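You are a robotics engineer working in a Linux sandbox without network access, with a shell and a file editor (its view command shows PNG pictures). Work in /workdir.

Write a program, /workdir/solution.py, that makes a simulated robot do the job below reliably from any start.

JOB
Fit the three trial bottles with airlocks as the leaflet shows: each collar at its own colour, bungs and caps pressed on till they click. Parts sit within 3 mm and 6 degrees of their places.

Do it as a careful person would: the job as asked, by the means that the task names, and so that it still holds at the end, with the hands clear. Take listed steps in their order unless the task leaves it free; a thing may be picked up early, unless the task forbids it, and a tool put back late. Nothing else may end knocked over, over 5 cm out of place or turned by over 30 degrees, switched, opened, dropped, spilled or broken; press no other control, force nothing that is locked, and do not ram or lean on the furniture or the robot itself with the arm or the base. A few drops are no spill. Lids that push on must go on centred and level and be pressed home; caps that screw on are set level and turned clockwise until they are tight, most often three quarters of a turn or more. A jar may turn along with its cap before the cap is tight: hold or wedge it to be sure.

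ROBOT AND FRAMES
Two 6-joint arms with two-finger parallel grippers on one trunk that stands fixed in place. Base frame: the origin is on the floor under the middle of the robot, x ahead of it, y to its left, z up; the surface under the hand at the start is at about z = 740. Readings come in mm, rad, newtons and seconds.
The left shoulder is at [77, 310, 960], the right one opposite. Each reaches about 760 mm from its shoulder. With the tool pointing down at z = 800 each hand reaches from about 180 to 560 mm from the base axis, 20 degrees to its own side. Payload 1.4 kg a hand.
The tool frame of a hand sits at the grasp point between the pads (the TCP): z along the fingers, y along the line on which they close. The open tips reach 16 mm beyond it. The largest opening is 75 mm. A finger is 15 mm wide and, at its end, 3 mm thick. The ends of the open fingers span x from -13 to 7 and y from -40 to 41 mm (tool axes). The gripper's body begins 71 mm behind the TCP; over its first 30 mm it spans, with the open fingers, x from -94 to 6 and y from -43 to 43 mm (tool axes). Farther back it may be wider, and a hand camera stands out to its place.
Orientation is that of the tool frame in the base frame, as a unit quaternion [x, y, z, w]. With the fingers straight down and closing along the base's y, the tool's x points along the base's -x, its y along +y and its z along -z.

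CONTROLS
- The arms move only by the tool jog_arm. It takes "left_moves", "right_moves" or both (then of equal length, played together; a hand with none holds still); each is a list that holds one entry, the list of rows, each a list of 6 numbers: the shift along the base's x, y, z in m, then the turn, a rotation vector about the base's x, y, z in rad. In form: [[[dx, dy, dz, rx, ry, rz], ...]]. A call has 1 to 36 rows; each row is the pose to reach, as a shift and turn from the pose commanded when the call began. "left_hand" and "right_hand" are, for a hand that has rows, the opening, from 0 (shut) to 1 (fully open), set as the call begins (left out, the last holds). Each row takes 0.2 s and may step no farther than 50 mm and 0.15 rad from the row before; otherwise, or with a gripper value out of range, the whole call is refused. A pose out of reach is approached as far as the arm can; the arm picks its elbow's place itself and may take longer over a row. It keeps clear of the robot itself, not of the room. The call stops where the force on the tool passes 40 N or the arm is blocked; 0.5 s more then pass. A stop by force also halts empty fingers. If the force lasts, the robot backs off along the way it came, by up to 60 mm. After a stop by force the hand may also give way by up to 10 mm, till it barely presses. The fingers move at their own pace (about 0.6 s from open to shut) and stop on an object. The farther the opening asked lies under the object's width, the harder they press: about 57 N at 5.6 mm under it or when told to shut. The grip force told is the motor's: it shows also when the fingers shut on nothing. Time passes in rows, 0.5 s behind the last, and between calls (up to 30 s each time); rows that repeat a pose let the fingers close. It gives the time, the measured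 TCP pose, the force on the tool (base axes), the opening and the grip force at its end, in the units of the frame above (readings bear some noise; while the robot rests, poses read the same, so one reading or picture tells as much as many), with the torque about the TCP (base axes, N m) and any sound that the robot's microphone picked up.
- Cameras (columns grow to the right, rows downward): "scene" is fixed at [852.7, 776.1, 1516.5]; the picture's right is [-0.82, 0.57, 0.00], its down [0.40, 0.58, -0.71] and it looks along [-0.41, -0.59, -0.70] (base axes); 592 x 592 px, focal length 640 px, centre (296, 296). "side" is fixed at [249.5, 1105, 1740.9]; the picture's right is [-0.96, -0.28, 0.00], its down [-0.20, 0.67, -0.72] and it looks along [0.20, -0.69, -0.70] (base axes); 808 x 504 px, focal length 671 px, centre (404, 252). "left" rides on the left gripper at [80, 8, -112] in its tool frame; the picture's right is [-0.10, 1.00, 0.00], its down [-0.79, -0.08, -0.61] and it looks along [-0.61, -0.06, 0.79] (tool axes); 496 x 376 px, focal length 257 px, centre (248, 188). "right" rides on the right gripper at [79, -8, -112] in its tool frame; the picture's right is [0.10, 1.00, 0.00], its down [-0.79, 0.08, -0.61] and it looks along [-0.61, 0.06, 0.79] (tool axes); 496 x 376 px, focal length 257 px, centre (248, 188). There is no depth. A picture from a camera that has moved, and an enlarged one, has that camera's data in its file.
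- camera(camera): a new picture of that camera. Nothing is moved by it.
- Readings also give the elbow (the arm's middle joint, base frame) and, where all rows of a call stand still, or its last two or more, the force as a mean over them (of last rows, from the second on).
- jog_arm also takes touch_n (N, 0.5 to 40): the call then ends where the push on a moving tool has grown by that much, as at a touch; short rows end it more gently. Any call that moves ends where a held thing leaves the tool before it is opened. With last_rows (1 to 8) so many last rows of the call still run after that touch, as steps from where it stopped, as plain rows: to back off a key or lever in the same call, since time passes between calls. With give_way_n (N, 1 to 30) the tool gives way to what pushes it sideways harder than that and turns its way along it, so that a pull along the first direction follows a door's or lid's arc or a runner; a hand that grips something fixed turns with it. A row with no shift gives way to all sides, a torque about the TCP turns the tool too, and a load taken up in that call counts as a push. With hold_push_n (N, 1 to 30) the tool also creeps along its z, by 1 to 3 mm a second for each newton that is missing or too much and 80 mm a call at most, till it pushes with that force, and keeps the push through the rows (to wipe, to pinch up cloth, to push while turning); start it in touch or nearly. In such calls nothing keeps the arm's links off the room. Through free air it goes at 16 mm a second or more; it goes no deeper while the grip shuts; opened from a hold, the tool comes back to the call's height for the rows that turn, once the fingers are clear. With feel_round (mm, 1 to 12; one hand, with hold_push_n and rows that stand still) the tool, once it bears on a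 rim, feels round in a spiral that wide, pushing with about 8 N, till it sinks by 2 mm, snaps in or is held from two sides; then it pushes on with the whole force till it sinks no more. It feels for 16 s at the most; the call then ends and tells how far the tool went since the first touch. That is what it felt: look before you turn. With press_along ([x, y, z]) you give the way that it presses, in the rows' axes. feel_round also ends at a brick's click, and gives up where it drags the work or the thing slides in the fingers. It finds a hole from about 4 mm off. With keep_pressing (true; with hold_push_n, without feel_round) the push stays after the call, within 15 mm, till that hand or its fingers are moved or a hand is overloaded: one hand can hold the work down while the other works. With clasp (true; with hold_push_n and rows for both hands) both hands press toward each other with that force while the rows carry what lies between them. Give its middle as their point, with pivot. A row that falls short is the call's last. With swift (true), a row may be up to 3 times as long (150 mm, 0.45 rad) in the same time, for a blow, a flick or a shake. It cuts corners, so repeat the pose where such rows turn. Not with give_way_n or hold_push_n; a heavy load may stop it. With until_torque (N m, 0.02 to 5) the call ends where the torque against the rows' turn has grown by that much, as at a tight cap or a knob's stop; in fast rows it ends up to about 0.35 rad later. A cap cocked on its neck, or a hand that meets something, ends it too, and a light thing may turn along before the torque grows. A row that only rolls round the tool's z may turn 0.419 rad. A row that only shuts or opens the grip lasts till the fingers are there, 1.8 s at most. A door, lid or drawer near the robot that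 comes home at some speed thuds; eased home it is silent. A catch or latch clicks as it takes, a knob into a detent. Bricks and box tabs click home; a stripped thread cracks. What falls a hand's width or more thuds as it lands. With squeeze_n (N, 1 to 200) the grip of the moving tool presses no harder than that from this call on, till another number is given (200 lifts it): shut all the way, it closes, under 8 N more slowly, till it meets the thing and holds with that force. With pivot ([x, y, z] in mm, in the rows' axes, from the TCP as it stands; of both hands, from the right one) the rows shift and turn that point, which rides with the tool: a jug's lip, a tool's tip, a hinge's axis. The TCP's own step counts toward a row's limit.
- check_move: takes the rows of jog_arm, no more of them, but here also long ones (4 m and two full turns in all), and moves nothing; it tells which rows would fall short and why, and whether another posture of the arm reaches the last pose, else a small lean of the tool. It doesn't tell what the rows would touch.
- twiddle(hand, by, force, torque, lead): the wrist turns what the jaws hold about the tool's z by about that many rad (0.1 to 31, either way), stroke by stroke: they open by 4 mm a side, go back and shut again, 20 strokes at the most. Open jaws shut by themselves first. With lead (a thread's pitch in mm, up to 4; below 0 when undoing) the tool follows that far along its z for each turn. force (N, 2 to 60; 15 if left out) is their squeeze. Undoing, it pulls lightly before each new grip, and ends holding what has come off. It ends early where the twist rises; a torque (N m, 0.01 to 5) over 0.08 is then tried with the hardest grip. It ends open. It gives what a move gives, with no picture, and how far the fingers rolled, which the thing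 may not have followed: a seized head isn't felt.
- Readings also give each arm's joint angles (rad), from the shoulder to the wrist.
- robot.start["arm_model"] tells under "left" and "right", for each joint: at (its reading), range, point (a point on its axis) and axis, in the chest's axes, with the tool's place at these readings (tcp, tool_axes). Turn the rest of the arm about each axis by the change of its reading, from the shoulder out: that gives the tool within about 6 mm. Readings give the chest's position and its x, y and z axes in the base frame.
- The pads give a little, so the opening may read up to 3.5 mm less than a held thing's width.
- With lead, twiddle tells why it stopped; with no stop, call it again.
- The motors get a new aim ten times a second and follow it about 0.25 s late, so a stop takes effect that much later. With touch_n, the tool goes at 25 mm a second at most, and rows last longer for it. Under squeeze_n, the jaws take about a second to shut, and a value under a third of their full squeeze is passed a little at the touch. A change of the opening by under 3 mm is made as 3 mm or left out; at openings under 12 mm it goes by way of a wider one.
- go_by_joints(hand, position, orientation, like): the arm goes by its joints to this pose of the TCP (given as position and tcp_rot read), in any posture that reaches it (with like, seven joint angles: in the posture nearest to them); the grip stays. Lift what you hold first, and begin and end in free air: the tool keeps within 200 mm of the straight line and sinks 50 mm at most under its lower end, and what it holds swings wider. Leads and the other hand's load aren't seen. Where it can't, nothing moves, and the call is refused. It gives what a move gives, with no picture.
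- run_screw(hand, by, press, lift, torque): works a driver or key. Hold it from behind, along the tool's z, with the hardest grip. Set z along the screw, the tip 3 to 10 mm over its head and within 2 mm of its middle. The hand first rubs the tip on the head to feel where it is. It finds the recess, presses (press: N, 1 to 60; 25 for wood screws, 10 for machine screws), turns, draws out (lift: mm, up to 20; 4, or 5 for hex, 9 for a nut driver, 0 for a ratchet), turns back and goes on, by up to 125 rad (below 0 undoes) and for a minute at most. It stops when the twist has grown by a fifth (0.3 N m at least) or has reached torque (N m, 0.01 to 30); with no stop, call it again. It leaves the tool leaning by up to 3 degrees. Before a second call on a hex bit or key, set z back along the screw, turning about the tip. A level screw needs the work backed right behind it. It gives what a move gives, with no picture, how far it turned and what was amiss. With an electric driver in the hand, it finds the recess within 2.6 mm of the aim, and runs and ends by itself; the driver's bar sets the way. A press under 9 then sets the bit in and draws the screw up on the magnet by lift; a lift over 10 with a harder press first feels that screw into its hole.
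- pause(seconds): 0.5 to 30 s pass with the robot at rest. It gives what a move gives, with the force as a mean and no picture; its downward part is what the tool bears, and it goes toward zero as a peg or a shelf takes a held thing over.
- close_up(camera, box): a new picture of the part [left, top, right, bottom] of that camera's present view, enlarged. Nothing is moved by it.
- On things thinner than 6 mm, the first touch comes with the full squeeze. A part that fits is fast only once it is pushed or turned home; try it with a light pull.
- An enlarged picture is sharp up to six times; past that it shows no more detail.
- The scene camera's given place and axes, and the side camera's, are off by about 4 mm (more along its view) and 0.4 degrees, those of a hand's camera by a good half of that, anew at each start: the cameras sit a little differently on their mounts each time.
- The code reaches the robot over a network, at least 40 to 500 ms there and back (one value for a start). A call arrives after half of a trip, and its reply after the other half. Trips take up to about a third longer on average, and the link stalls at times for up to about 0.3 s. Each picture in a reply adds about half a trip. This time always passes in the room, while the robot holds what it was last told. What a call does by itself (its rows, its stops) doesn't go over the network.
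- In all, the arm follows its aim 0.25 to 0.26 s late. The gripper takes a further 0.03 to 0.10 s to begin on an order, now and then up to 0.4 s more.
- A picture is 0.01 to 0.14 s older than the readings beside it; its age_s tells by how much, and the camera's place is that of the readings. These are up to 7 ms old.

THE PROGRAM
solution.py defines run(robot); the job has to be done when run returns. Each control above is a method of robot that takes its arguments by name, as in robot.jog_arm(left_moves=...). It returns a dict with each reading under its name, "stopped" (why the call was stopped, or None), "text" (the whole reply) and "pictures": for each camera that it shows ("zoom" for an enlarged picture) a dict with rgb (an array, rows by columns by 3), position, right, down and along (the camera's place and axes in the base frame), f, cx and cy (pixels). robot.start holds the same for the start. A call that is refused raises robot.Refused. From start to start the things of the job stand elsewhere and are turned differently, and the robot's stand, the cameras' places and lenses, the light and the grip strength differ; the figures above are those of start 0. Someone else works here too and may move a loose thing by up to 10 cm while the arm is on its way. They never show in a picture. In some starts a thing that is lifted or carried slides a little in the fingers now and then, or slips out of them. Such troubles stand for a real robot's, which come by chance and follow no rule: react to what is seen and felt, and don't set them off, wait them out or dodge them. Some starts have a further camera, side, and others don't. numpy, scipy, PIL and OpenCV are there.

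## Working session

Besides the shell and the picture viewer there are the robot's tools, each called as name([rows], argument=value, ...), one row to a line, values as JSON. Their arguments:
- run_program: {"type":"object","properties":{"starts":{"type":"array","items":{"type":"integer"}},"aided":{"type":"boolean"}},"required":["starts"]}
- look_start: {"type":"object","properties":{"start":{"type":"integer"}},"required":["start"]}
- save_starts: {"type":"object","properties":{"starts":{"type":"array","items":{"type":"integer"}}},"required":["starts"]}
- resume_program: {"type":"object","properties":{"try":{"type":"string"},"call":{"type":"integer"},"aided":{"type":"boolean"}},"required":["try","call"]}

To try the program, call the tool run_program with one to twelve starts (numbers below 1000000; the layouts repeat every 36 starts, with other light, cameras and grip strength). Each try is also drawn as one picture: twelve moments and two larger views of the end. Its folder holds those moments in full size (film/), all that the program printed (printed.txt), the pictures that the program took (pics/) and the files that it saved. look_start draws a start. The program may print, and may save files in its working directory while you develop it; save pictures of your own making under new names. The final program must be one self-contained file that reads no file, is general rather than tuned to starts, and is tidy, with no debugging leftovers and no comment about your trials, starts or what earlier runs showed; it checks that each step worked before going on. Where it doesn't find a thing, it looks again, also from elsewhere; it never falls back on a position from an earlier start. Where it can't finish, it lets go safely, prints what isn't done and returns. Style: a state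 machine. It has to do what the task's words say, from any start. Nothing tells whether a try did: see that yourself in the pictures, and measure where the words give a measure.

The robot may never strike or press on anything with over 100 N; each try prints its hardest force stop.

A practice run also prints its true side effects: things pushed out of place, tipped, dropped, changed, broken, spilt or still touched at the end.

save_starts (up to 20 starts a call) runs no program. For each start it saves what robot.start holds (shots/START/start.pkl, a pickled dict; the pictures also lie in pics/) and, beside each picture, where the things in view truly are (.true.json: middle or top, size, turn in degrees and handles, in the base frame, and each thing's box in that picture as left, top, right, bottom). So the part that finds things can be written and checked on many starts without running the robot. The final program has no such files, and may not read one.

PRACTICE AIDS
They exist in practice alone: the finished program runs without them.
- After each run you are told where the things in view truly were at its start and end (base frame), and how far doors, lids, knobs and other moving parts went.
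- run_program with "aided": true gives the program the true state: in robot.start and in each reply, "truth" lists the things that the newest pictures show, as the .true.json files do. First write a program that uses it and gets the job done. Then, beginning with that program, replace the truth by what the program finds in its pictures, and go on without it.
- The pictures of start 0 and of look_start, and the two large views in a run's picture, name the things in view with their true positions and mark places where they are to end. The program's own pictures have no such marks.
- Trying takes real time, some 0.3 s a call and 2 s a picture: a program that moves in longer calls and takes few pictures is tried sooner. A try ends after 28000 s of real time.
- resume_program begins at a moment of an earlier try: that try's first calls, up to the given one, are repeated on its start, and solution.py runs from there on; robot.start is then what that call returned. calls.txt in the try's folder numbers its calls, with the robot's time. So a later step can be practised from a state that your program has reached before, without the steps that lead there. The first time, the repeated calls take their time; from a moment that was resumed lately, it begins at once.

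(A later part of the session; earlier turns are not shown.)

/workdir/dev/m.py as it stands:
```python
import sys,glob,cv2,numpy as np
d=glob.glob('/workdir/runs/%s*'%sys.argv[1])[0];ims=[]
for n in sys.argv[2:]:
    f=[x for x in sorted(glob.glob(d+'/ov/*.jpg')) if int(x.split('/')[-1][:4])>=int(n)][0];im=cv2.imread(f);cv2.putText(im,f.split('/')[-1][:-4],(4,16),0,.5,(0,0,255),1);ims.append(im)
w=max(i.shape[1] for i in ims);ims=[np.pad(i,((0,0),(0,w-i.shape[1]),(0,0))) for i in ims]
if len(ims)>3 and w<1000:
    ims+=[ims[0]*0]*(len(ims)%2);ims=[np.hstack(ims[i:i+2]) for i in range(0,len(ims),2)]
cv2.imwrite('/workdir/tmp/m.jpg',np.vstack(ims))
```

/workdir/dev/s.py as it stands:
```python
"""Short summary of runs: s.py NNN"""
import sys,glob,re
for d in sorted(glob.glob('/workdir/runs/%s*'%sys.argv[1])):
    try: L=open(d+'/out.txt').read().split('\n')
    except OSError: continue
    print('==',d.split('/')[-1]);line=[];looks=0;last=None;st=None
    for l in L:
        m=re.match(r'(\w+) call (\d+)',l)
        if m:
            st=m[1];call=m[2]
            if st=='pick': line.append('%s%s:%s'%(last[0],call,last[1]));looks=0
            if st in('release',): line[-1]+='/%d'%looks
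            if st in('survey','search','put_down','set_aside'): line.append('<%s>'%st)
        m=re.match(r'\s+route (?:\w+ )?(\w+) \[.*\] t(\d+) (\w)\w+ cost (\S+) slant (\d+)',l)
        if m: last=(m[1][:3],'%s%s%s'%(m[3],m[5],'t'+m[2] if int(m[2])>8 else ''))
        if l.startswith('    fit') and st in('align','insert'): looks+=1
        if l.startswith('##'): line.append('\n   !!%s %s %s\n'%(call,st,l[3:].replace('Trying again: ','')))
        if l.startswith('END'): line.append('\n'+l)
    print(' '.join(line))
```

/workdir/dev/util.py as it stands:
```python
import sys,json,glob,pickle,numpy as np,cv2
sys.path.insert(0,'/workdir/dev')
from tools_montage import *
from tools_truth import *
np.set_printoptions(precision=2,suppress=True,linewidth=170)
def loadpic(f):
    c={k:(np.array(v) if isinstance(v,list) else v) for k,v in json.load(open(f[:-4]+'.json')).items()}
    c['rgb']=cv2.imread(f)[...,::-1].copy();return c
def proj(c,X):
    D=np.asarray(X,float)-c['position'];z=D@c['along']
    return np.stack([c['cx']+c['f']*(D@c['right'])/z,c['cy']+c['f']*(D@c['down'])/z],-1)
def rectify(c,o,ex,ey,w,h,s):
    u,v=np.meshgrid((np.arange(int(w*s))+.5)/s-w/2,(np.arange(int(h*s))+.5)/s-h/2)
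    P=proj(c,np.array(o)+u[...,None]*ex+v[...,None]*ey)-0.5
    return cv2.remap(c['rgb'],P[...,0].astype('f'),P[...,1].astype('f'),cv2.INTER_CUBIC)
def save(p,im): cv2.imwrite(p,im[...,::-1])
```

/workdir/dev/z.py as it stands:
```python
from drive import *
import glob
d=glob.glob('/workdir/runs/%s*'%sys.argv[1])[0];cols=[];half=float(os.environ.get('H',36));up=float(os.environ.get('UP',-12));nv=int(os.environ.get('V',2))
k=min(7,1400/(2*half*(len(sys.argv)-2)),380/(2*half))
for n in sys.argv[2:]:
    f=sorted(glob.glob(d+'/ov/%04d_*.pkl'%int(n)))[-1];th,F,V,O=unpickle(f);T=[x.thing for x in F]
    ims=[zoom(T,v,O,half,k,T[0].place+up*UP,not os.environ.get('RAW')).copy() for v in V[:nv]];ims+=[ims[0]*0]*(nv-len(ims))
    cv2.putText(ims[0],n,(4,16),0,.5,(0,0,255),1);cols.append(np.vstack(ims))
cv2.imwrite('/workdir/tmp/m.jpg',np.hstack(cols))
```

View /workdir/start0/pics/000_scene.png

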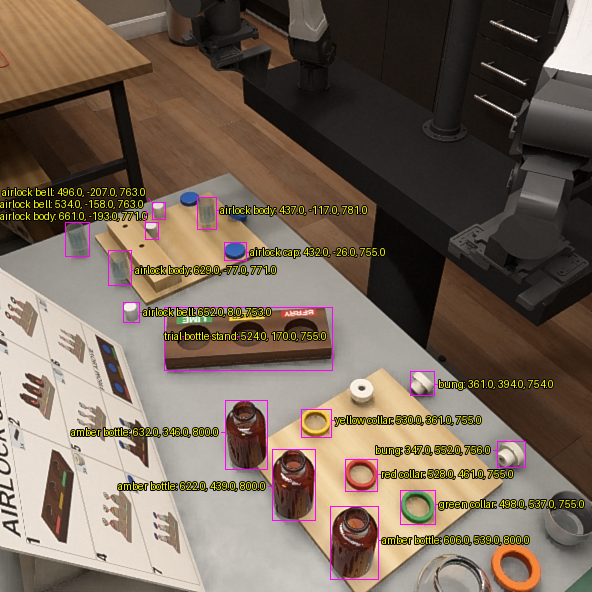

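```bash
cd /workdir/dev; python3 s.py 029; ls ../runs/029_start9 | head -30; cat t_parts.py data.py; ls /workdir/shots | tr '\n' ' '; df -h /workdir | tail -1
```

```text
== 029_start1
<survey> bot81:l35/4 bot109:l35/9 bot156:l45/4 col182:l23/4 col208:l23/4 col234:l35/4 bun261:l23/4 bun299:l35/9 bun354:l35/13 bod422:l45/5 bod459:r65t67/5 bod496:l36t89 
   !!568 insert the body would not go in.
 <set_aside> <put_down> bod591:l65t90 <put_down> bod608:l54t89/4 bel641:l35/5 bel680:r35 <put_down> bel696:l35/4 bel734:r35 <put_down> bel750:l45/3 cap780:l36t23/6 cap827:l35/5 cap872:l35/7 
END fitted 18 hitches 0 real=2027 cpu=339
== 029_start10
<survey> bot82:l23/6 bot116:l23/4 bot142:l35/4 col168:l0/4 col194:l0/6 col225:l23/4 bun251:l11/3 bun282:l11/7 bun332:l45t66/7 
   !!377 approach the body is not where it was.
 <search> bod393:r35/12 bod461:r54/7 bod508:l53t88/4 bel536:l11/3 bel565:l23/3 bel594:r45 <put_down> bel610:l23/3 cap639:l11t17/4 cap680:l11/5 cap725:l35/4 
END fitted 18 hitches 0 real=1501 cpu=264
== 029_start3
<survey> bot82:l23/5 bot113:l23/4 bot141:l130t89 <put_down> 
   !!153 approach the bottle is not where it was.
 <search> 
   !!165 approach the bottle is not where it was.
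 <survey> 
   !!208 approach the bottle is not where it was.
 <survey> 
   !!251 approach the bottle is not where it was.
 
END fitted 2 hitches 4 real=708 cpu=188
== 029_start4
<survey> 
   !!77 approach the bottle is not where it was.
 <search> bot93:l11/4 bot120:l11/5 bot149:l35/16 col217:l0/4 col243:l0/4 col269:l0/4 bun295:l0/4 bun331:l11/4 bun366:l0/4 bod401:l11/4 bod429:l35/3 bod456:l90t89 <put_down> 
   !!468 approach the body would not stay in place.
 <search> bod495:l54t89/5 bel527:l11/4 bel556:l11/3 bel581:r45/4 cap620:l11/6 cap663:l11/3 cap701:l23/4 
END fitted 18 hitches 0 real=1510 cpu=256
== 029_start5
<survey> bot81:l11/5 bot112:l11/5 bot141:l23/4 col167:l0/5 col195:l0/4 col221:l23/5 bun252:l0/7 bun297:l11/4 bun336:l23/4 bod373:l23/5 bod412:r35/5 bod449:r35 
   !!449 pick the body slipped out of the grip.
 <search> bod472:r35/12 bel528:l23/3 bel559:r35/3 bel588:r45/3 cap617:l12t27/4 cap658:r35/5 cap700:r35/5 
END fitted 18 hitches 0 real=1330 cpu=231
== 029_start9
<survey> bot80:l35/8 
   !!119 approach the bottle is not where it was.
 <search> bot135:l105t66 <put_down> bot150:l65t92/4 bot176:l130t89 <put_down> 
   !!187 approach the bottle is not where it was.
 <search> 
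   !!201 approach the bottle is not where it was.
 <survey> bot249:l65t92/4 col277:l0/5 col307:l0/4 col333:l23/4 bun359:l11/4 bun396:l65t61 
   !!425 insert the bottle for the bung is not where it was.
 <set_aside> <put_down> bun441:l11t61/4 
   !!472 approach the bung is not where it was.
 <search> 
   !!485 approach the bung is not where it was.
 <survey> 
   !!529 approach the bung is not where it was.
 <survey> bun580:l117t119 
   !!584 carry the bung sits badly in the grip.
 
END fitted 8 hitches 4 real=1375 cpu=405
calls.txt
ck
data.pkl
film
film.png
jogs.pkl
out.txt
ov
pics
printed.txt
solution.py
from data import *
import time,lib
ALL=['bottle']*3+['red collar','yellow collar','green collar']+['cap','body','bung','bell']*3
def furniture(n,V,S):
    f=f'/workdir/tmp/furn{n}.pkl'
    if not os.path.exists(f): pickle.dump(find_furniture(V,S),open(f,'wb'))
    return pickle.load(open(f,'rb'))
def truth(n,S):
    T=things(n);d=S.place-[t for t in T if 'stand' in t['name']][0]['centre']
    return [(t['name'].replace('amber ','').replace('airlock ',''),np.array(t['centre'])+d,t['tilt']) for t in T if 'stand' not in t['name']]
if __name__=='__main__':
  ims=[];lab=[]
  for n in map(int,sys.argv[1:]):
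    V,S,_=loadrun(n);F=furniture(n,V,S);t=time.process_time();cnt=[0];rc=lib.recognise
    def r(*a): cnt[0]+=1;return rc(*a)
    lib.recognise=r;P=find_parts(ALL,V,F+[S],([150,-420],[800,F[5].place[1]+60]));lib.recognise=rc;T=truth(n,S)
    print(n,'%.1fs'%(time.process_time()-t),cnt,len(P));o=[]
    pickle.dump(P,open(f'/workdir/tmp/parts{n}.pkl','wb'))
    for p in P:
        c=[t for t in T if t[0]==p.kind and norm(t[1]-p.place)<20];tl=angle_between(p.axis,UP)/DEG
        bad=c and (norm(c[0][1]-p.place)>6.5 or abs(tl-c[0][2])>7)
        o.append('%s %.2f'%(p.kind[:4],p.score)+(' ?%s %d'%(p.place.round(),tl) if not c else ' !%s %d/%d'%((p.place-c[0][1]).round(),tl,c[0][2]) if bad else ''))
        if bad or p.score<PARTS[p.kind].sure:
            v=(close_views(V,p,30,9)+[V[-1]])[0];ims.append(crop(draw(v,p),v.project(p.place)*2,p.shape.bound*v.scale(p.place)*3,200));lab.append('%d %s'%(n,p.kind))
    print('  ','; '.join(o));m=[t for t in T if not any(p.kind==t[0] and norm(t[1]-p.place)<20 for p in P)]
    if m: print('   MISSED',m)
  if ims: montage(ims,6,'/workdir/tmp/a%s.png'%sys.argv[1],1,lab)
from util import *
from lib import *
import os
def draw(v,th,others=(),s=2,im=None,col=(0,255,0),step=1.0):
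    if im is None: im=cv2.resize(v.rgb,None,fx=s,fy=s,interpolation=cv2.INTER_CUBIC)
    for u in v.outline(th,step,others)[1]: cv2.circle(im,(int(u[0]*s),int(u[1]*s)),1,col,-1)
    return im
def crop(im,u,r,out=300): return cv2.resize(cv2.getRectSubPix(im,(int(2*r),int(2*r)),(float(u[0]),float(u[1]))),(out,out),interpolation=cv2.INTER_AREA)
DIRS={int(d.split('start')[1].split('/')[0])%36:d for d in sorted(glob.glob('/workdir/runs/*/data.pkl')) if int(d.split('/')[3][:3])>=16}
def loadrun(n):
    keep,S,arms,se=pickle.load(open(DIRS[n],'rb'));V=[]
    for c,pic,pose,scr in keep:
        v=View(pic,pose);v.screens=scr+TRUNK;v.cam=c;v.doubt=3.0 if c=='scene' else 4.5;v.full=pic['f']<258 or (c=='scene' and abs(pic['cx']-296)<1 and abs(pic['cy']-296)<1);V.append(v)
    return V,Thing('stand',STAND,S),arms
def plan(V,z,x0,x1,y0,y1,s):
    g=np.stack(np.meshgrid(np.arange(x1,x0,-1/s),np.arange(y1,y0,-1/s),indexing='ij'),-1);g=np.dstack([g,np.full(g.shape[:2],z)]);out=np.zeros(g.shape,'uint8')
    for v in sorted(V,key=lambda v:not v.full):
        u=v.project(g);m=((u>1)&(u<v.size-1)).all(-1);out[m]=cv2.remap(v.rgb,(u-.5).astype('f'),None,cv2.INTER_LINEAR)[m]
    for x in range(int(x0//100*100+100),int(x1),100): r=int((x1-x)*s);cv2.line(out,(0,r),(10,r),(255,0,0));cv2.putText(out,str(x),(12,r+4),0,.4,(255,0,0))
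    for y in range(int(y0//100*100+100),int(y1),100): c=int((y1-y)*s);cv2.line(out,(c,0),(c,10),(255,0,0));cv2.putText(out,str(y),(c-12,22),0,.4,(255,0,0))
    return out
0 1 10 11 12 13 14 15 16 17 18 19 2 20 21 22 23 24 25 26 27 28 29 3 30 31 32 33 34 35 4 5 6 7 8 9 /dev/vda        252G  8.2G   73G  11% /
```

```bash
cd /workdir/runs; for d in 029_start1 029_start4 029_start5 029_start10; do echo $d; awk '/^[a-z_]+ call/{st=$1} /^    fit/{if(st=="check"||st=="press") print st, $0}' $d/out.txt | sed 's/  */ /g' | cut -c1-120; done
```

```text
029_start1
check fit 105 bottle m0.44/1501 stand m0.72/2019 rel [ 0.9 -0. 0. ] 0.6 deg base [1.1 1.6 1.2] 0.4
check fit 151 bottle m0.44/2218 stand m0.71/1929 rel [0.8 0.1 0.3] 0.7 deg base [ 1.2 -0.6 2.3] 0.1
check fit 178 bottle m0.44/1470 stand m0.62/1657 rel [-0.4 0.8 -0. ] 0.5 deg base [ 0.6 -1.2 2.5] 0.4
check fit 204 red collar m0.67/780 bottle m0.52/1240 rel [-0.6 0.4 0.1] 0.4 deg base [-0.1 1.1 -0. ] 0.4
check fit 230 yellow collar m0.69/793 bottle m0.51/1229 rel [-0.1 1.1 0.1] 0.3 deg base [ 1.3 -0.8 -0.2] 0.3
check fit 257 green collar m0.65/714 bottle m0.44/1191 rel [-0.5 -0.3 0.1] 0.8 deg base [ 1.4 -1.1 1.9] 0.2
press fit 287 bung m0.72/670 bottle m0.51/723 rel [-0.1 0.1 0.5] 0.7 deg base [-0.6 -1.1 0.4] 0.4
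check fit 295 bung m0.73/669 bottle m0.54/723 rel [-0.1 -0.1 0.6] 0.4 deg base [ 0.1 -1.4 -0.2] 0.2
press fit 343 bung m0.70/667 bottle m0.40/685 rel [ 0.6 0.3 -0.5] 0.3 deg base [ 1. -1.8 2.7] 0.7
check fit 350 bung m0.68/668 bottle m0.45/667 rel [ 0. 0. -0.1] 0.4 deg base [ 1.1 -3.5 2.5] 0.5
press fit 408 bung m0.71/661 bottle m0.47/689 rel [-0.1 -0.3 0.5] 0.5 deg base [ 1. -0.2 0.3] 0.2
check fit 414 bung m0.72/661 bottle m0.51/705 rel [-0.1 0. 0.1] 0.3 deg base [1.1 0.1 1.1] 0.1
check fit 454 body m0.37/1560 bung m0.42/1506 rel [ 0.2 -0.3 -0.2] 0.6 deg base [1.7 0.8 1.4] 0.5
check fit 491 body m0.43/1592 bung m0.36/1521 rel [-0.4 0.5 0. ] 0.5 deg base [-2.9 -0.6 3.8] 0.6
check fit 636 body m0.42/1541 bung m0.43/1490 rel [ 0.1 0.2 -0.5] 1.5 deg base [-0.1 1.8 3.3] 0.6
check fit 675 bell m0.79/555 body m0.43/2202 rel [-0.3 0.5 0.1] 0.4 deg base [ 2.1 0.6 -0.2] 0.4
check fit 725 bell m0.76/552 body m0.42/2195 rel [-0.1 -0.1 0. ] 0.2 deg base [1.8 1.1 0.2] 0.4
check fit 775 bell m0.79/549 body m0.40/2120 rel [0.3 0.7 0.1] 0.5 deg base [ 2.2 -1.4 2.9] 0.4
press fit 815 cap m0.74/566 body m0.44/1058 rel [0.4 0.2 0.8] 0.5 deg base [ 0.8 1.2 -0.4] 0.1
check fit 823 cap m0.74/565 body m0.44/1042 rel [ 0.3 0.3 -0.3] 0.5 deg base [ 0.9 0.2 -0.4] 0.2
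press fit 859 cap m0.73/558 body m0.43/979 rel [0.4 0.2 0.7] 0.3 deg base [ 1.1 -0.5 -0.4] 0.2
check fit 868 cap m0.72/559 body m0.43/982 rel [-0.1 0.1 -0.3] 0.3 deg base [ 1.3 -0.6 -1. ] 0.2
press fit 915 cap m0.67/548 body m0.46/890 rel [-0.2 0.4 0.8] 0.2 deg base [ 2.3 -1.5 0.5] 0.4
check fit 923 cap m0.73/548 body m0.45/890 rel [-0.1 0.3 -0.4] 0.2 deg base [ 1.7 -4.1 0.5] 0.4
029_start4
check fit 116 bottle m0.52/1515 stand m0.67/1221 rel [-1.1 0.1 -0.1] 0.4 deg base [1.3 1.8 1.1] 0.2
check fit 145 bottle m0.44/1512 stand m0.77/1758 rel [-0. 0.2 0.2] 0.1 deg base [0. 2. 0.5] 0.4
check fit 212 bottle m0.41/1925 stand m0.66/1404 rel [ 1.5 0.2 -0.1] 0.2 deg base [0.4 1.2 1.7] 0.3
check fit 239 yellow collar m0.72/832 bottle m0.56/1342 rel [-0.1 0.2 0.2] 0.3 deg base [0.9 0.1 1. ] 0.4
check fit 265 red collar m0.71/828 bottle m0.51/1306 rel [-0.4 -0.3 0.3] 0.4 deg base [-0.8 0.7 0.6] 0.7
check fit 291 green collar m0.73/837 bottle m0.55/1353 rel [0.2 0.1 0.1] 0.5 deg base [-0.2 0.2 1. ] 0.5
press fit 320 bung m0.67/682 bottle m0.50/776 rel [ 0.3 -0.3 0.9] 0.2 deg base [0.5 1. 1.9] 0.3
check fit 327 bung m0.70/682 bottle m0.49/758 rel [-0.2 -0.2 0.5] 0.4 deg base [0.3 0.3 1.2] 0.5
press fit 355 bung m0.66/683 bottle m0.56/754 rel [-0.1 -0.1 0.7] 0.3 deg base [-0.2 -0.4 1.1] 0.2
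check fit 362 bung m0.65/683 bottle m0.57/701 rel [ 0.1 -0. -0.2] 0.2 deg base [0.9 1.4 1.6] 0.3
press fit 390 bung m0.67/681 bottle m0.54/727 rel [ 0.7 -0.3 0.1] 0.4 deg base [1.3 0.7 2.3] 0.2
check fit 397 bung m0.71/681 bottle m0.54/723 rel [-0. -0.1 -0. ] 0.2 deg base [1.6 0.7 1.3] 0.2
check fit 424 body m0.42/1158 bung m0.42/996 rel [-0.5 -0.3 0.2] 0.6 deg base [0.6 0.4 2.2] 0.2
check fit 451 body m0.34/1159 bung m0.40/991 rel [-0.4 0.2 0.3] 0.8 deg base [0.2 0.8 1.7] 0.3
check fit 522 body m0.39/1479 bung m0.37/1231 rel [-0.1 -0.5 0.4] 1.1 deg base [ 1. -2. -0.8] 0.7
check fit 551 bell m0.71/423 body m0.45/1898 rel [ 0.3 -0.3 -0.1] 0.3 deg base [ 0.6 -0.3 1.9] 0.6
check fit 576 bell m0.69/379 body m0.41/1370 rel [ 0.4 -0.7 0. ] 0.3 deg base [ 1.1 -1. 2. ] 0.6
check fit 611 bell m0.83/549 body m0.43/2110 rel [-0.2 -0.5 0. ] 0.4 deg base [ 1.9 -0.5 1.2] 0.2
press fit 652 cap m0.77/568 body m0.45/1071 rel [-0.4 -0.1 1. ] 0.4 deg base [1.3 0.8 0.7] 0.4
check fit 659 cap m0.78/572 body m0.45/1047 rel [-0.5 -0.2 -0.2] 0.4 deg base [0.9 0.4 0.7] 0.4
press fit 687 cap m0.73/573 body m0.46/1051 rel [-0.5 -0.2 0.8] 0.5 deg base [ 1.5 -0.3 0.9] 0.3
check fit 693 cap m0.75/573 body m0.46/1033 rel [-0.4 -0. -0.4] 0.5 deg base [ 1.6 -0.5 1.1] 0.2
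press fit 727 cap m0.76/575 body m0.47/1046 rel [ 0.2 -0. 0.9] 0.4 deg base [0.7 0.2 0.2] 0.2
check fit 733 cap m0.76/575 body m0.48/1026 rel [ 0.1 -0.1 -0.3] 0.3 deg base [0.8 0.2 0.7] 0.1
029_start5
check fit 108 bottle m0.47/1519 stand m0.67/1392 rel [1.4 0.5 0.5] 0.2 deg base [0.3 1.9 0.8] 0.1
check fit 137 bottle m0.50/1528 stand m0.65/1529 rel [0.5 0.3 0.2] 0.1 deg base [0.3 1.2 1.2] 0.4
check fit 163 bottle m0.50/1499 stand m0.62/1159 rel [0.5 0.7 0.4] 0.4 deg base [-0.7 -2.1 0.5] 0.7
check fit 191 green collar m0.71/713 bottle m0.58/969 rel [-1. 0.4 -0.2] 0.4 deg base [-2.5 3.3 1.2] 1.0
check fit 217 yellow collar m0.77/857 bottle m0.52/1322 rel [ 0.1 -1.2 0.2] 0.3 deg base [-0.4 0.3 0.7] 0.5
check fit 248 red collar m0.63/810 bottle m0.52/1282 rel [0.4 0.9 0.1] 0.3 deg base [-1.1 -0.5 1.1] 0.4
press fit 286 bung m0.71/623 bottle m0.52/676 rel [ 0. -0.2 1.1] 0.3 deg base [-1.9 1.5 0.5] 0.7
check fit 293 bung m0.67/644 bottle m0.52/652 rel [-0.3 -0.1 0.1] 0.5 deg base [-1.5 1.5 0.9] 0.7
press fit 323 bung m0.70/687 bottle m0.47/729 rel [-0.4 0.2 1.1] 0.5 deg base [-1.5 -1.3 0.2] 0.4
check fit 332 bung m0.69/678 bottle m0.52/689 rel [-0.1 -0.1 0.2] 0.5 deg base [-0.4 0.2 0.7] 0.5
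press fit 360 bung m0.68/668 bottle m0.49/743 rel [ 0.2 -0.2 1.1] 0.4 deg base [-0.3 -0.8 0.3] 0.4
check fit 369 bung m0.70/672 bottle m0.53/714 rel [-0.1 0. 0.3] 0.3 deg base [-0.7 -1.8 0.8] 0.3
check fit 407 body m0.36/1668 bung m0.40/1506 rel [-0.2 -0.3 -0.1] 1.1 deg base [-0.2 0.2 1.9] 0.1
check fit 444 body m0.34/1662 bung m0.40/1464 rel [0.1 0.3 0. ] 0.8 deg base [ 0.3 -0.4 1.8] 0.3
check fit 523 body m0.37/1707 bung m0.43/1519 rel [ 0. 0.4 -0. ] 0.1 deg base [ 0.5 -1.6 2.3] 0.4
check fit 554 bell m0.76/563 body m0.44/2186 rel [-0.1 1.2 0. ] 0.4 deg base [ 0.4 -0.1 1.5] 0.3
check fit 583 bell m0.64/555 body m0.36/2182 rel [0.5 0.3 0.8] 0.1 deg base [0.7 0.4 1. ] 0.1
check fit 612 bell m0.76/555 body m0.41/2036 rel [0.1 0.8 0. ] 0.1 deg base [0.7 0.5 1.8] 0.4
press fit 645 cap m0.76/589 body m0.47/1025 rel [ 0.4 -0.3 1.4] 0.7 deg base [-0.8 -1.1 0.2] 0.8
check fit 653 cap m0.76/589 body m0.46/1014 rel [ 0.4 -0.2 0.1] 0.8 deg base [-0.5 -0.5 0.6] 0.7
press fit 687 cap m0.73/594 body m0.46/1037 rel [-0.3 -0.2 1.3] 0.4 deg base [ 0.6 -1.3 -0.3] 0.5
check fit 695 cap m0.71/591 body m0.46/1019 rel [-0.1 0.1 0.1] 0.3 deg base [ 0.7 -1.1 -0.1] 0.5
press fit 730 cap m0.75/566 body m0.43/1071 rel [0.1 0. 1.3] 0.5 deg base [ 1.2 -2. -0.5] 0.6
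check fit 739 cap m0.76/577 body m0.45/1013 rel [-0.1 -0. 0.2] 0.4 deg base [ 0.3 -4. -1. ] 0.5
029_start10
check fit 112 bottle m0.37/1251 stand m0.59/1688 rel [-0.5 1. 0.2] 0.2 deg base [1. 1. 1.3] 0.4
check fit 138 bottle m0.46/1335 stand m0.48/1101 rel [ 0. -1.2 1.2] 1.6 deg base [ 2.9 1.9 -1. ] 2.1
check fit 164 bottle m0.43/1495 stand m0.59/1299 rel [-0.4 0.8 0.8] 0.5 deg base [ 1. -1.3 1.4] 0.5
check fit 190 red collar m0.73/917 bottle m0.52/1375 rel [-0.6 -0.4 0.2] 0.4 deg base [-1.3 -0.9 1.2] 0.0
check fit 222 yellow collar m0.74/902 bottle m0.53/1379 rel [-0.6 0.4 -0.1] 0.1 deg base [-1. -0.2 1.4] 0.1
check fit 247 green collar m0.67/726 bottle m0.55/1093 rel [ 0.8 -0.8 0.1] 0.2 deg base [1. 0.6 1.5] 0.6
press fit 272 bung m0.68/687 bottle m0.50/674 rel [0.1 0.7 1.7] 0.4 deg base [-0.5 -0. 0.2] 0.4
check fit 279 bung m0.67/683 bottle m0.50/692 rel [0.1 0.3 1. ] 0.5 deg base [0.3 2.1 1. ] 0.5
press fit 321 bung m0.67/681 bottle m0.46/701 rel [0.1 0.2 1.2] 0.7 deg base [-0.8 -0.8 1. ] 0.6
check fit 328 bung m0.71/689 bottle m0.51/678 rel [0.1 0.2 0.8] 0.7 deg base [-0.3 -0.3 1. ] 0.7
press fit 368 bung m0.72/656 bottle m0.50/721 rel [-0. 0.4 1.3] 0.4 deg base [ 1. -0. 1.9] 0.5
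check fit 377 bung m0.66/677 bottle m0.48/683 rel [-0. 0.2 0.5] 0.3 deg base [1.4 0.5 1.9] 0.4
check fit 456 body m0.33/1738 bung m0.43/1480 rel [-0.3 -0.2 0.1] 0.3 deg base [-0.7 -0.5 2. ] 0.2
check fit 503 body m0.36/1848 bung m0.37/1489 rel [0.4 0. 0.6] 0.8 deg base [0.5 0.8 0.4] 0.8
check fit 531 body m0.40/1224 bung m0.44/973 rel [0.1 0.4 0.4] 0.5 deg base [-2.7 2.1 0.9] 0.5
check fit 560 bell m0.69/576 body m0.42/2214 rel [-0.2 -0.8 0. ] 0.9 deg base [ 0.3 -0.9 1.1] 0.5
check fit 589 bell m0.72/569 body m0.40/2234 rel [-0.8 0.1 -0. ] 0.4 deg base [1.1 1.7 1.1] 0.4
check fit 634 bell m0.70/569 body m0.38/2155 rel [-0.4 -0.1 0.1] 0.5 deg base [ 1.7 -0.5 1.6] 0.4
press fit 669 cap m0.73/497 body m0.48/1003 rel [1.2 0.8 2.9] 0.9 deg base [ 0.2 -0.7 -1.7] 0.5
check fit 676 cap m0.73/509 body m0.47/989 rel [1.3 0.9 1.7] 1.0 deg base [ 0.1 -0.4 -0.8] 0.7
press fit 713 cap m0.76/594 body m0.45/1002 rel [ 0.1 -0.3 2.1] 0.5 deg base [ 0.9 0.3 -0.4] 0.8
check fit 721 cap m0.78/603 body m0.46/950 rel [0.2 0.2 1. ] 0.3 deg base [ 0.6 0.4 -0.9] 0.6
press fit 753 cap m0.73/551 body m0.42/1036 rel [ 0.1 -0.3 2. ] 0.1 deg base [2.5 0.3 0. ] 0.6
check fit 762 cap m0.72/574 body m0.42/948 rel [-0. -0. 0.8] 0.1 deg base [ 2.4 0.4 -0.6] 0.5
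```

```bash
cd /workdir/runs; awk '/^[a-z_]+ call/{n=$3} n>=490 && n<=600' 029_start1/out.txt | sed 's/  */ /g' | cut -c1-150
```

```text
choose call 491 t=953 real=1109 cpu=166
 route body [511.8 -34.1 765.7] t87 left cost 19.5 slant 36 tilt 52 back 57 trim [0. 0. 0.] -> ('body', 'yellow')
approach call 491 t=953 real=1117 cpu=173
 fit 496 body m0.48/1453 d [-1.7 0.1 0.2 -0.1 0. -0. ]
 route body [511.8 -34.1 765.4] t89 left cost 21.0 slant 36 tilt 54 back 57 trim [ 3.3 -0.4 -3. ] -> ('body', 'yellow')
pick call 496 t=976 real=1129 cpu=174
carry call 502 t=989 real=1136 cpu=174
 regard 503 body m0.41 d [ 0. 0.4 0.6 -0.2 0.5 -0.2]
watch call 505 t=1001 real=1147 cpu=174
align call 506 t=1008 real=1153 cpu=174
 fit 508 body m0.34/1313 bung m0.31/933 rel [-3.6 0.3 37.2] 2.9 deg base [ 0.2 -5.3 1.2] 1.4
 regard 511 body m0.42 d [-5.4 -0.4 4. 0. -7.1 0. ]
 fit 511 body m0.29/1412 bung m0.33/915 rel [-1.1 -0.7 27.8] 7.8 deg base [-0.8 -3.9 0.9] 1.9
 regard 514 body m0.46 d [ 1.7 -0.6 1. -0.6 6.2 -0.5]
 fit 514 body m0.40/1394 bung m0.40/951 rel [ 4.8 0.2 33.4] 5.2 deg base [-0.8 -1.9 -0.1] 0.3
 fit 517 body m0.42/1397 bung m0.30/921 rel [-0.5 -0.8 22.8] 0.6 deg base [ 0.3 -2.6 1.7] 0.1
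insert call 517 t=1024 real=1172 cpu=178
 jog 518 l [593.6 214.8 919.5] lag [ 2. 0. -0.5] F [6.9 2.7 1.5] w 31.5 12.7
 fit 520 body m0.41/1362 bung m0.32/937 rel [-1.8 0.9 17.1] 2.2 deg base [-1.2 -3.2 -0.7] 1.7
 jog 521 l [595. 214.5 934.6] lag [0.5 0.3 3. ] F [ 0. 0.2 -5. ] w 31.5 12.4
 jog 522 l [590.6 211.9 934.9] lag [ 2.4 -0.2 1.4] F [ 6.2 1.4 -0.7] w 31.5 13.0
align call 522 t=1035 real=1188 cpu=179
 fit 524 body m0.43/1402 bung m0.40/929 rel [ 1.3 -2.5 30.2] 2.1 deg base [-0.6 -2.9 1.5] 0.7
 fit 527 body m0.42/1395 bung m0.22/921 rel [-1.8 -1.5 29.6] 0.7 deg base [ 1.3 -4.8 0.3] 1.2
 fit 530 body m0.48/1407 bung m0.22/965 rel [-2. -3.2 30.1] 1.1 deg base [ 4.2 -4.6 1.1] 0.9
 fit 533 body m0.45/1398 bung m0.22/947 rel [-0.9 -3. 28.8] 1.9 deg base [ 6.1 -6.1 1.1] 1.3
 fit 536 body m0.40/1401 bung m0.22/917 rel [-0.6 -0.3 24.8] 1.6 deg base [ 7.4 -6.6 3. ] 0.7
insert call 536 t=1055 real=1215 cpu=185
 jog 537 l [602.9 208.5 924.9] lag [ 0.6 2.7 -4.5] F [9.3 2.6 3.9] w 31.5 12.4
 fit 539 body m0.43/1401 bung m0.32/867 rel [ 4.5 4.9 22.6] 0.9 deg base [ 2.6 -3.9 1.5] 1.0
 jog 540 l [603.9 210.2 932.4] lag [-0.4 1. 1.1] F [-5.8 -0.6 -2.2] w 31.5 12.0
 jog 541 l [595.9 212.7 930.1] lag [1.6 0.4 4.3] F [13.9 2.7 0.2] w 31.5 12.5
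align call 541 t=1065 real=1228 cpu=186
 fit 543 body m0.36/1388 bung m0.39/934 rel [ 1.5 0. 25.7] 1.8 deg base [-0.1 -2. 1.3] 0.6
 fit 546 body m0.41/1398 bung m0.27/929 rel [-1.4 -1.4 30.4] 1.5 deg base [ 3. -4.1 1.5] 1.2
 fit 549 body m0.41/1398 bung m0.23/930 rel [-2.3 -2.2 28.9] 1.0 deg base [ 5.7 -6.8 2. ] 1.6
 fit 552 body m0.38/1398 bung m0.22/972 rel [-3. -3.1 28.4] 1.6 deg base [ 6.5 -7.4 0.9] 0.7
 fit 555 body m0.43/1391 bung m0.38/842 rel [ 5.3 8.4 30.8] 0.1 deg base [-0.8 -3.6 1.9] 0.7
 fit 558 body m0.44/1390 bung m0.33/956 rel [-1.5 0.3 27.2] 1.9 deg base [-1.1 -4.3 1. ] 1.9
insert call 558 t=1090 real=1263 cpu=192
 jog 559 l [592.6 213.6 921.5] lag [ 2. 0.3 -2.1] F [0.6 1.2 3.5] w 31.5 12.3
 fit 561 body m0.42/1383 bung m0.42/951 rel [ 0.4 -0.6 19.7] 0.7 deg base [-1. -2.9 0.6] 0.1
 jog 562 l [594.3 214.1 933.6] lag [ 0.3 -0.2 1.8] F [-4.6 -0.3 -2.7] w 31.5 12.3
 jog 563 l [592.4 212.5 931. ] lag [1.3 1.4 3.3] F [ 9.7 2. -1.1] w 31.5 11.9
align call 563 t=1101 real=1278 cpu=193
 fit 565 body m0.42/1395 bung m0.29/969 rel [-2.1 -0.4 26.9] 2.2 deg base [-1.3 -4.9 1.2] 2.0
 fit 568 body m0.40/1393 bung m0.39/915 rel [ 0.7 -0.9 28.3] 1.7 deg base [-1.1 -3.8 1.5] 0.1
insert call 568 t=1106 real=1288 cpu=195
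 jog 569 l [592.2 210.8 918.8] lag [1.6 0.2 1.8] F [10.6 3.2 0.1] w 31.5 12.0
 fit 571 body m0.44/1352 bung m0.34/915 rel [-1.1 1. 16.2] 1.7 deg base [-1.4 -5.1 -0. ] 2.3
 jog 572 l [592.6 211. 911.6] lag [ 1.6 0.2 -2.1] F [0.8 1.1 2. ] w 31.5 11.9
 fit 574 body m0.43/1339 bung m0.30/905 rel [-0.4 -0. 9.2] 1.0 deg base [-1.3 -4.4 -0.6] 1.6
 jog 575 l [594.1 210.7 907.1] lag [ 0.1 0.7 -6.6] F [6.7 1.8 8.8] w 31.5 12.8
 fit 577 body m0.39/1334 bung m0.41/934 rel [ 0.1 -1.4 5.1] 4.6 deg base [ 1.5 -5. 0.3] 1.2
 jog 578 l [594.8 211.8 929. ] lag [-0.2 -0.3 1.9] F [ 0. 0.2 -2. ] w 31.5 12.6
## Trying again: the body would not go in.
recover call 578 t=1122 real=1322 cpu=199
set_aside call 578 t=1122 real=1322 cpu=199
carry call 579 t=1125 real=1324 cpu=199
 regard 580 body m0.42 d [-1.7 0.4 1.3 0.5 -0.5 0.4]
put_down call 583 t=1143 real=1338 cpu=199
choose call 587 t=1152 real=1344 cpu=199
 route body [598.1 437.4 765.6] t89 left cost 19.9 slant 65 tilt 24 back 69 trim [0. 0. 0.] -> [ -0.7 0.7 0. 478.1 512.4 765.6]
approach call 587 t=1152 real=1352 cpu=206
 fit 591 body m0.42/1135 d [ 1. -0.1 -0.8 -0.2 -0.5 0.3]
 route body [598.1 437.4 765.5] t90 left cost 20.2 slant 65 tilt 25 back 69 trim [-6.9 6.2 5.2] -> [ -0.7 0.7 0. 478.1 512.4 765.6]
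pick call 591 t=1163 real=1358 cpu=206
carry call 597 t=1178 real=1366 cpu=206
 regard 598 body m0.38 d [ 1. -0.2 -7.3 -0.2 -0.4 -0.3]
put_down call 600 t=1184 real=1372 cpu=207
```

```bash
cd /workdir/dev; H=50 UP=-35 python3 z.py 029_start1/ 524 530 533 577 2>&1 || H=50 UP=-35 python3 z.py '029_start[1]' 524 530 533 577; ls -d ../runs/029_start1*
```

```text
Traceback (most recent call last):
  File "/workdir/dev/z.py", line 6, in <module>
    f=sorted(glob.glob(d+'/ov/%04d_*.pkl'%int(n)))[-1];th,F,V,O=unpickle(f);T=[x.thing for x in F]
      ~~~~~~~~~~~~~~~~~~~~~~~~~~~~~~~~~~~~~~~~~~~~^^^^
IndexError: list index out of range
../runs/029_start1
../runs/029_start10Traceback (most recent call last):
  File "/workdir/dev/z.py", line 6, in <module>
    f=sorted(glob.glob(d+'/ov/%04d_*.pkl'%int(n)))[-1];th,F,V,O=unpickle(f);T=[x.thing for x in F]
      ~~~~~~~~~~~~~~~~~~~~~~~~~~~~~~~~~~~~~~~~~~~~^^^^
IndexError: list index out of range
```

```bash
cd /workdir/dev; sed -i "s#glob.glob('/workdir/runs/%s\*'%sys.argv\[1\])\[0\]#sorted(glob.glob('/workdir/runs/%s*'%sys.argv[1]))[0]#" z.py m.py; H=50 UP=-35 python3 z.py 029_start1 524 530 533 577
```

```text
(no output)
```

View /workdir/tmp/m.jpg

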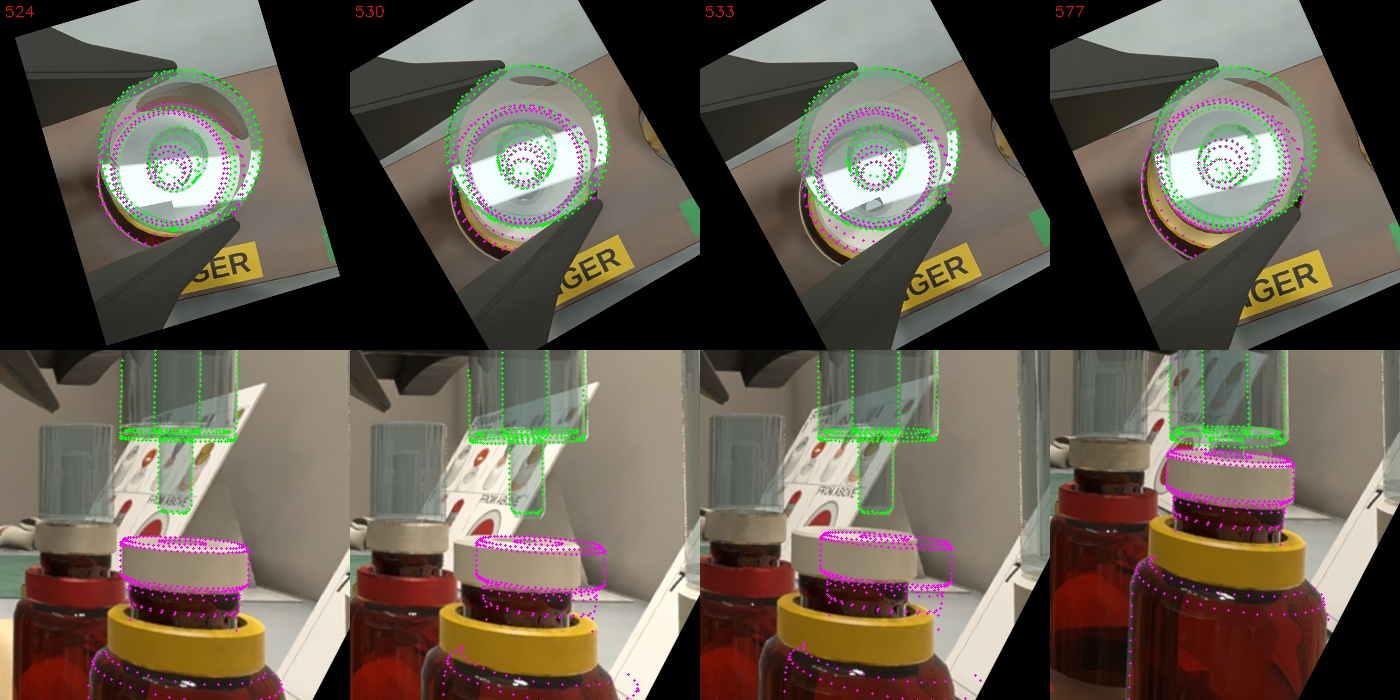

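```bash
cd /workdir/runs; f(){ echo "== $1"; awk -v a=$2 -v b=$3 '/^[a-z_]+ call/{n=$3} n>=a && n<=b' $1/out.txt | sed 's/  */ /g' | cut -c1-130 | grep -v '^ jog' ; }; f 029_start4 149 212; f 029_start1 354 404; f 029_start5 472 520; f 029_start10 393 452
```

```text
== 029_start4
pick call 149 t=316 real=459 cpu=107
carry call 153 t=327 real=465 cpu=108
 regard 154 bottle m0.36 d [-1.1 -0. 1.1 0. -0.3 -0. ]
align call 156 t=333 real=471 cpu=108
 fit 158 bottle m0.35/965 stand m0.72/1202 rel [-0.7 -1.1 37.5] 0.9 deg base [-0.1 -0.1 0.4] 0.3
insert call 158 t=333 real=473 cpu=109
 fit 161 bottle m0.35/632 stand m0.67/968 rel [-0.5 -0. 11.3] 0.4 deg base [ 1. -0.6 -0.4] 0.6
 regard 164 bottle m0.32 d [ 0.5 -0.2 -2.8 -0.1 11. 0.1]
 fit 164 bottle m0.31/534 stand m0.67/922 rel [-3.9 -1.1 2.4] 10.3 deg base [ 0.9 -0.5 -0.5] 0.6
watch call 166 t=347 real=489 cpu=110
align call 167 t=352 real=494 cpu=110
 regard 169 bottle m0.27 d [ 2.1 0.3 1.4 0.3 -3.8 -0.3]
 fit 169 bottle m0.31/758 stand m0.59/1283 rel [-1.5 -1.2 24.4] 3.5 deg base [0.9 0.3 0.5] 0.2
 fit 172 bottle m0.29/814 stand m0.62/1299 rel [ 0.7 0.3 27.8] 0.3 deg base [ 0.5 -0.7 0.4] 0.3
insert call 172 t=357 real=502 cpu=112
 regard 175 bottle m0.26 d [-5.5 0.4 -1.6 -0.5 -6.2 0.4]
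 fit 175 bottle m0.33/625 stand m0.57/1143 rel [-1.2 2. 21.3] 5.7 deg base [ 0. -1.5 -3.1] 0.4
align call 177 t=366 real=511 cpu=113
 fit 179 bottle m0.39/820 stand m0.60/1252 rel [-0.8 -2.5 27.3] 2.3 deg base [-0.1 0.1 0.9] 0.3
 fit 182 bottle m0.39/811 stand m0.59/1256 rel [ 0. -0.7 26.4] 0.5 deg base [-0.2 0. 0.6] 0.1
insert call 182 t=370 real=518 cpu=114
 regard 185 bottle m0.28 d [-1.9 -0. 4.1 -1.3 12.6 1.2]
 fit 185 bottle m0.24/536 stand m0.60/1085 rel [ 1.9 -0.3 9.5] 13.1 deg base [ 1.2 -0.9 -0.5] 0.4
align call 187 t=380 real=528 cpu=115
 regard 189 bottle m0.27 d [ 1.8 0.2 -2.5 0.3 -2.2 -0.3]
 fit 189 bottle m0.24/676 stand m0.59/1280 rel [-2.5 -0.4 27.6] 1.1 deg base [ 0.6 -0.7 0.9] 0.5
 regard 192 bottle m0.27 d [ 0.7 0.2 0.9 0.4 2.8 -0.4]
 fit 192 bottle m0.20/703 stand m0.58/1291 rel [-1.2 0.4 25. ] 2.0 deg base [0.4 0. 1.2] 0.7
 regard 195 bottle m0.29 d [ 1.2 -0.2 -5.1 -0.1 -14.9 0.1]
 fit 195 bottle m0.38/681 stand m0.58/1326 rel [-2.8 -1.2 29.7] 12.0 deg base [ 1.4 -0.6 0.2] 0.5
 fit 198 bottle m0.42/803 stand m0.54/1319 rel [ 1.6 0.4 25.3] 0.9 deg base [-0.4 0.8 1.9] 0.9
 fit 201 bottle m0.36/834 stand m0.59/1283 rel [-0.3 -1.1 28.3] 0.6 deg base [ 0.5 -0.4 0.7] 0.1
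insert call 201 t=398 real=554 cpu=119
 fit 204 bottle m0.34/503 stand m0.62/1155 rel [ 1.1 -0.2 11.7] 1.1 deg base [ 0.8 -0.5 0.1] 0.4
 regard 207 bottle m0.29 d [ 4.9 0.3 -0.1 -0.1 6.3 0.1]
 fit 207 bottle m0.36/383 stand m0.50/1042 rel [ 1.6 0.8 -0.8] 1.4 deg base [ 1.2 -0.7 -0.1] 0.3
release call 207 t=404 real=562 cpu=120
check call 209 t=411 real=566 cpu=120
 fit 212 bottle m0.41/1925 stand m0.66/1404 rel [ 1.5 0.2 -0.1] 0.2 deg base [0.4 1.2 1.7] 0.3
choose call 212 t=411 real=568 cpu=120
 route yellow collar [386.5 373.5 755.3] t0 left cost 1.9 slant 0 tilt 0 back 44 trim [0. 0. 0.] -> ('yellow collar', 'yellow')
approach call 212 t=411 real=570 cpu=122
 fit 217 yellow collar m0.73/1093 d [-0.1 -0. 0.1 -0.1 0.1 -0.1]
 route yellow collar [386.5 373.5 755.3] t0 left cost 2.0 slant 0 tilt 0 back 44 trim [ 0. 0.1 -1. ] -> ('yellow collar', 'yellow'
== 029_start1
pick call 354 t=708 real=835 cpu=135
carry call 358 t=720 real=842 cpu=135
 regard 359 bung m0.57 d [ 3.8 -0.3 -3.7 -0.2 0.4 0.2]
align call 361 t=727 real=850 cpu=136
 fit 363 bung m0.54/450 bottle m0.43/1144 rel [-1.5 -6.3 27.2] 1.7 deg base [ 1. -0.6 1.1] 0.4
 fit 366 bung m0.53/426 bottle m0.41/1118 rel [ 3.1 6.1 19.1] 1.3 deg base [ 0.5 -0.8 1. ] 0.4
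 fit 369 bung m0.53/419 bottle m0.42/1080 rel [ 1.4 -0.7 19.2] 0.1 deg base [ 0.6 -0. 1. ] 0.3
 regard 372 bung m0.55 d [ 2.1 0.2 -2.1 -0. 0.8 0. ]
 fit 372 bung m0.49/425 bottle m0.44/1064 rel [-0.3 -3.2 20.1] 0.2 deg base [1.2 0.5 0. ] 0.5
 fit 375 bung m0.53/422 bottle m0.42/1095 rel [ 0.4 3.6 19.6] 0.2 deg base [ 0.5 -0.5 0.8] 0.4
 regard 378 bung m0.53 d [ 1.8 0.1 -2.5 0. 0.7 -0. ]
 fit 378 bung m0.48/436 bottle m0.34/1002 rel [-3. -3.1 19. ] 0.3 deg base [ 1.5 -1.9 -0.2] 0.5
 fit 381 bung m0.53/428 bottle m0.43/1100 rel [ 2.2 2.4 19.3] 0.2 deg base [ 0.3 -1.2 1. ] 0.3
 fit 384 bung m0.54/435 bottle m0.42/1071 rel [ 0.1 0.8 19.9] 0.3 deg base [ 0.2 -0.9 0.6] 0.4
insert call 384 t=762 real=894 cpu=143
 regard 387 bung m0.62 d [ 1.3 0.4 -2.7 0.1 0.5 -0.1]
 fit 387 bung m0.58/341 bottle m0.47/785 rel [-2. -3. 4.3] 0.8 deg base [ 0.6 -0.8 0.4] 0.4
watch call 389 t=772 real=908 cpu=144
align call 390 t=779 real=914 cpu=144
 fit 392 bung m0.46/597 bottle m0.33/1175 rel [ 1.7 1.2 24.5] 0.5 deg base [ 0.3 -0.8 1.1] 0.4
 regard 395 bung m0.53 d [ 0.7 0.2 -2.9 -0.1 0.3 0.1]
 fit 395 bung m0.49/532 bottle m0.30/1120 rel [-1.3 -0.7 18.1] 0.7 deg base [ 0.2 -1. 1.5] 0.4
 fit 398 bung m0.51/600 bottle m0.34/1135 rel [ 0.5 1.3 20.2] 0.1 deg base [ 0.1 -1.2 1.1] 0.2
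insert call 398 t=789 real=928 cpu=146
 regard 401 bung m0.64 d [ 2.3 -0.1 -3.5 0.1 0.8 -0.1]
 fit 401 bung m0.53/417 bottle m0.32/953 rel [0.8 0.6 4.8] 1.1 deg base [-1. -0.4 0.2] 0.6
release call 401 t=793 real=935 cpu=147
press call 403 t=799 real=939 cpu=147
 fit 408 bung m0.71/661 bottle m0.47/689 rel [-0.1 -0.3 0.5] 0.5 deg base [ 1. -0.2 0.3] 0.2
== 029_start5
pick call 472 t=703 real=899 cpu=170
carry call 476 t=712 real=904 cpu=170
 regard 477 body m0.39 d [-0.5 -0.1 1. 0.2 0.3 -0.1]
watch call 479 t=718 real=910 cpu=170
align call 480 t=722 real=914 cpu=170
 fit 483 body m0.38/1281 bung m0.50/1495 rel [ 5.5 6.8 34.9] 0.1 deg base [ 0.7 -1.1 2. ] 0.5
 regard 486 body m0.37 d [-2.4 0. 3.4 -0.3 0.1 0.2]
 fit 486 body m0.29/1103 bung m0.43/975 rel [-1.7 -0.8 26.3] 0.4 deg base [ 0.1 -1.5 2.6] 0.5
 fit 489 body m0.35/1094 bung m0.43/982 rel [ 0.5 0.3 28. ] 0.2 deg base [ 0.8 -1.2 2.2] 0.5
insert call 489 t=729 real=926 cpu=173
 regard 492 body m0.41 d [-1.9 0.3 2.7 -0.2 -0.1 0.1]
 fit 492 body m0.38/1043 bung m0.41/993 rel [ 0.3 -0.2 18.1] 0.2 deg base [ 1.5 -0.1 0.6] 0.8
align call 494 t=736 real=934 cpu=174
 fit 496 body m0.38/1088 bung m0.45/982 rel [ 2.6 2.8 28.9] 0.9 deg base [ 0.4 -1.3 2.6] 0.4
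 regard 499 body m0.40 d [-3.8 -0.4 4. -0.6 -0. 0.4]
 fit 499 body m0.36/1099 bung m0.43/980 rel [-0.2 0.8 27.9] 0.4 deg base [ 1.2 -1.2 2.1] 0.5
insert call 499 t=739 real=942 cpu=176
 fit 502 body m0.32/1052 bung m0.40/990 rel [-1.3 -1.8 17.6] 1.0 deg base [ 0.3 -1.7 1.8] 0.5
align call 504 t=746 real=953 cpu=177
 regard 506 body m0.40 d [-2.7 -0.5 2.9 -0.5 -0.3 0.3]
 fit 506 body m0.36/1095 bung m0.46/987 rel [ 1.5 5.8 27.6] 1.8 deg base [ 0.3 -1.4 2.2] 0.3
 fit 509 body m0.38/1095 bung m0.45/970 rel [-0.6 0.5 29.9] 0.6 deg base [ 1. -1. 2.2] 0.5
insert call 509 t=750 real=959 cpu=179
 fit 512 body m0.33/1020 bung m0.40/988 rel [-1.4 -1.9 14.6] 0.3 deg base [-0.3 -1.4 2. ] 0.3
 regard 515 body m0.39 d [-3.1 0. 3.2 -1. -0.3 0.7]
 fit 515 body m0.36/983 bung m0.35/1008 rel [-0.1 0.4 6.1] 1.8 deg base [ 1.5 -0.1 0.6] 0.5
 fit 518 body m0.38/969 bung m0.34/1006 rel [0.2 0.9 3. ] 0.9 deg base [ 1.1 -0.6 -0.9] 0.4
release call 518 t=757 real=976 cpu=182
check call 520 t=762 real=979 cpu=182
 fit 523 body m0.37/1707 bung m0.43/1519 rel [ 0. 0.4 -0. ] 0.1 deg base [ 0.5 -1.6 2.3] 0.4
== 029_start10
pick call 393 t=645 real=849 cpu=155
carry call 399 t=655 real=854 cpu=155
 regard 400 body m0.39 d [-0.4 -0.1 0.4 -0.7 -1.5 0.5]
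watch call 402 t=661 real=860 cpu=156
align call 403 t=666 real=865 cpu=156
 fit 406 body m0.37/1581 bung m0.55/1421 rel [-0.4 -1.9 37.1] 1.3 deg base [-1.5 0.7 0.7] 0.5
 fit 410 body m0.26/1542 bung m0.47/1460 rel [-2.6 -0.6 22.7] 1.3 deg base [-0.8 0.4 1.7] 0.4
 regard 414 body m0.41 d [-3.7 0.4 4.3 -0.4 -0.4 0.3]
 fit 414 body m0.39/1622 bung m0.52/1435 rel [ 1.6 1.5 28.1] 1.0 deg base [0.2 0.5 1.4] 0.7
 fit 418 body m0.35/1588 bung m0.51/1437 rel [ 0.2 0.8 28.9] 0.1 deg base [0.1 0.3 1.4] 0.6
insert call 418 t=678 real=885 cpu=162
 fit 422 body m0.38/1465 bung m0.44/1448 rel [-0.4 -0.3 13.4] 0.8 deg base [-0.5 -0.1 1.6] 0.5
 regard 426 body m0.38 d [-3.5 0.5 4.7 -0.2 -0.1 0.1]
 fit 426 body m0.32/1370 bung m0.41/1440 rel [0.4 0.2 7.5] 1.4 deg base [-1. -0.7 0.5] 0.7
align call 428 t=691 real=904 cpu=165
 regard 431 body m0.34 d [-2.2 0.4 4.6 1.3 0.7 -0.9]
 fit 431 body m0.37/1577 bung m0.54/1454 rel [-4. -1.3 31.3] 1.6 deg base [0.1 0. 0.2] 0.4
 regard 435 body m0.36 d [-1.2 0.2 2.1 -0.1 -3.8 0.1]
 fit 435 body m0.28/1532 bung m0.51/1449 rel [-1.8 -0.4 22.5] 2.5 deg base [-0.8 -1. 2.5] 0.3
 regard 439 body m0.34 d [-3.9 1. 5.6 0.5 -0.3 -0.3]
 fit 439 body m0.31/1538 bung m0.53/1442 rel [ 1. 0.6 28.8] 0.1 deg base [-0.2 -0. 1.7] 0.4
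insert call 439 t=699 real=919 cpu=169
 regard 443 body m0.39 d [-2.2 0. 4.4 0.1 2.7 -0. ]
 fit 443 body m0.37/1474 bung m0.47/1449 rel [ 1.5 0.3 14.6] 2.1 deg base [-0.3 0.6 0.6] 0.6
 regard 447 body m0.44 d [-2.3 0.4 3.7 -0.2 0.4 0.1]
 fit 447 body m0.35/1366 bung m0.40/1439 rel [0.7 0.5 5.4] 2.3 deg base [-0.3 0.3 -0.4] 0.6
 fit 451 body m0.44/1039 bung m0.38/1435 rel [ 0.8 0.3 -0.8] 1.3 deg base [1.1 2. 1.8] 0.8
release call 451 t=709 real=944 cpu=174
```

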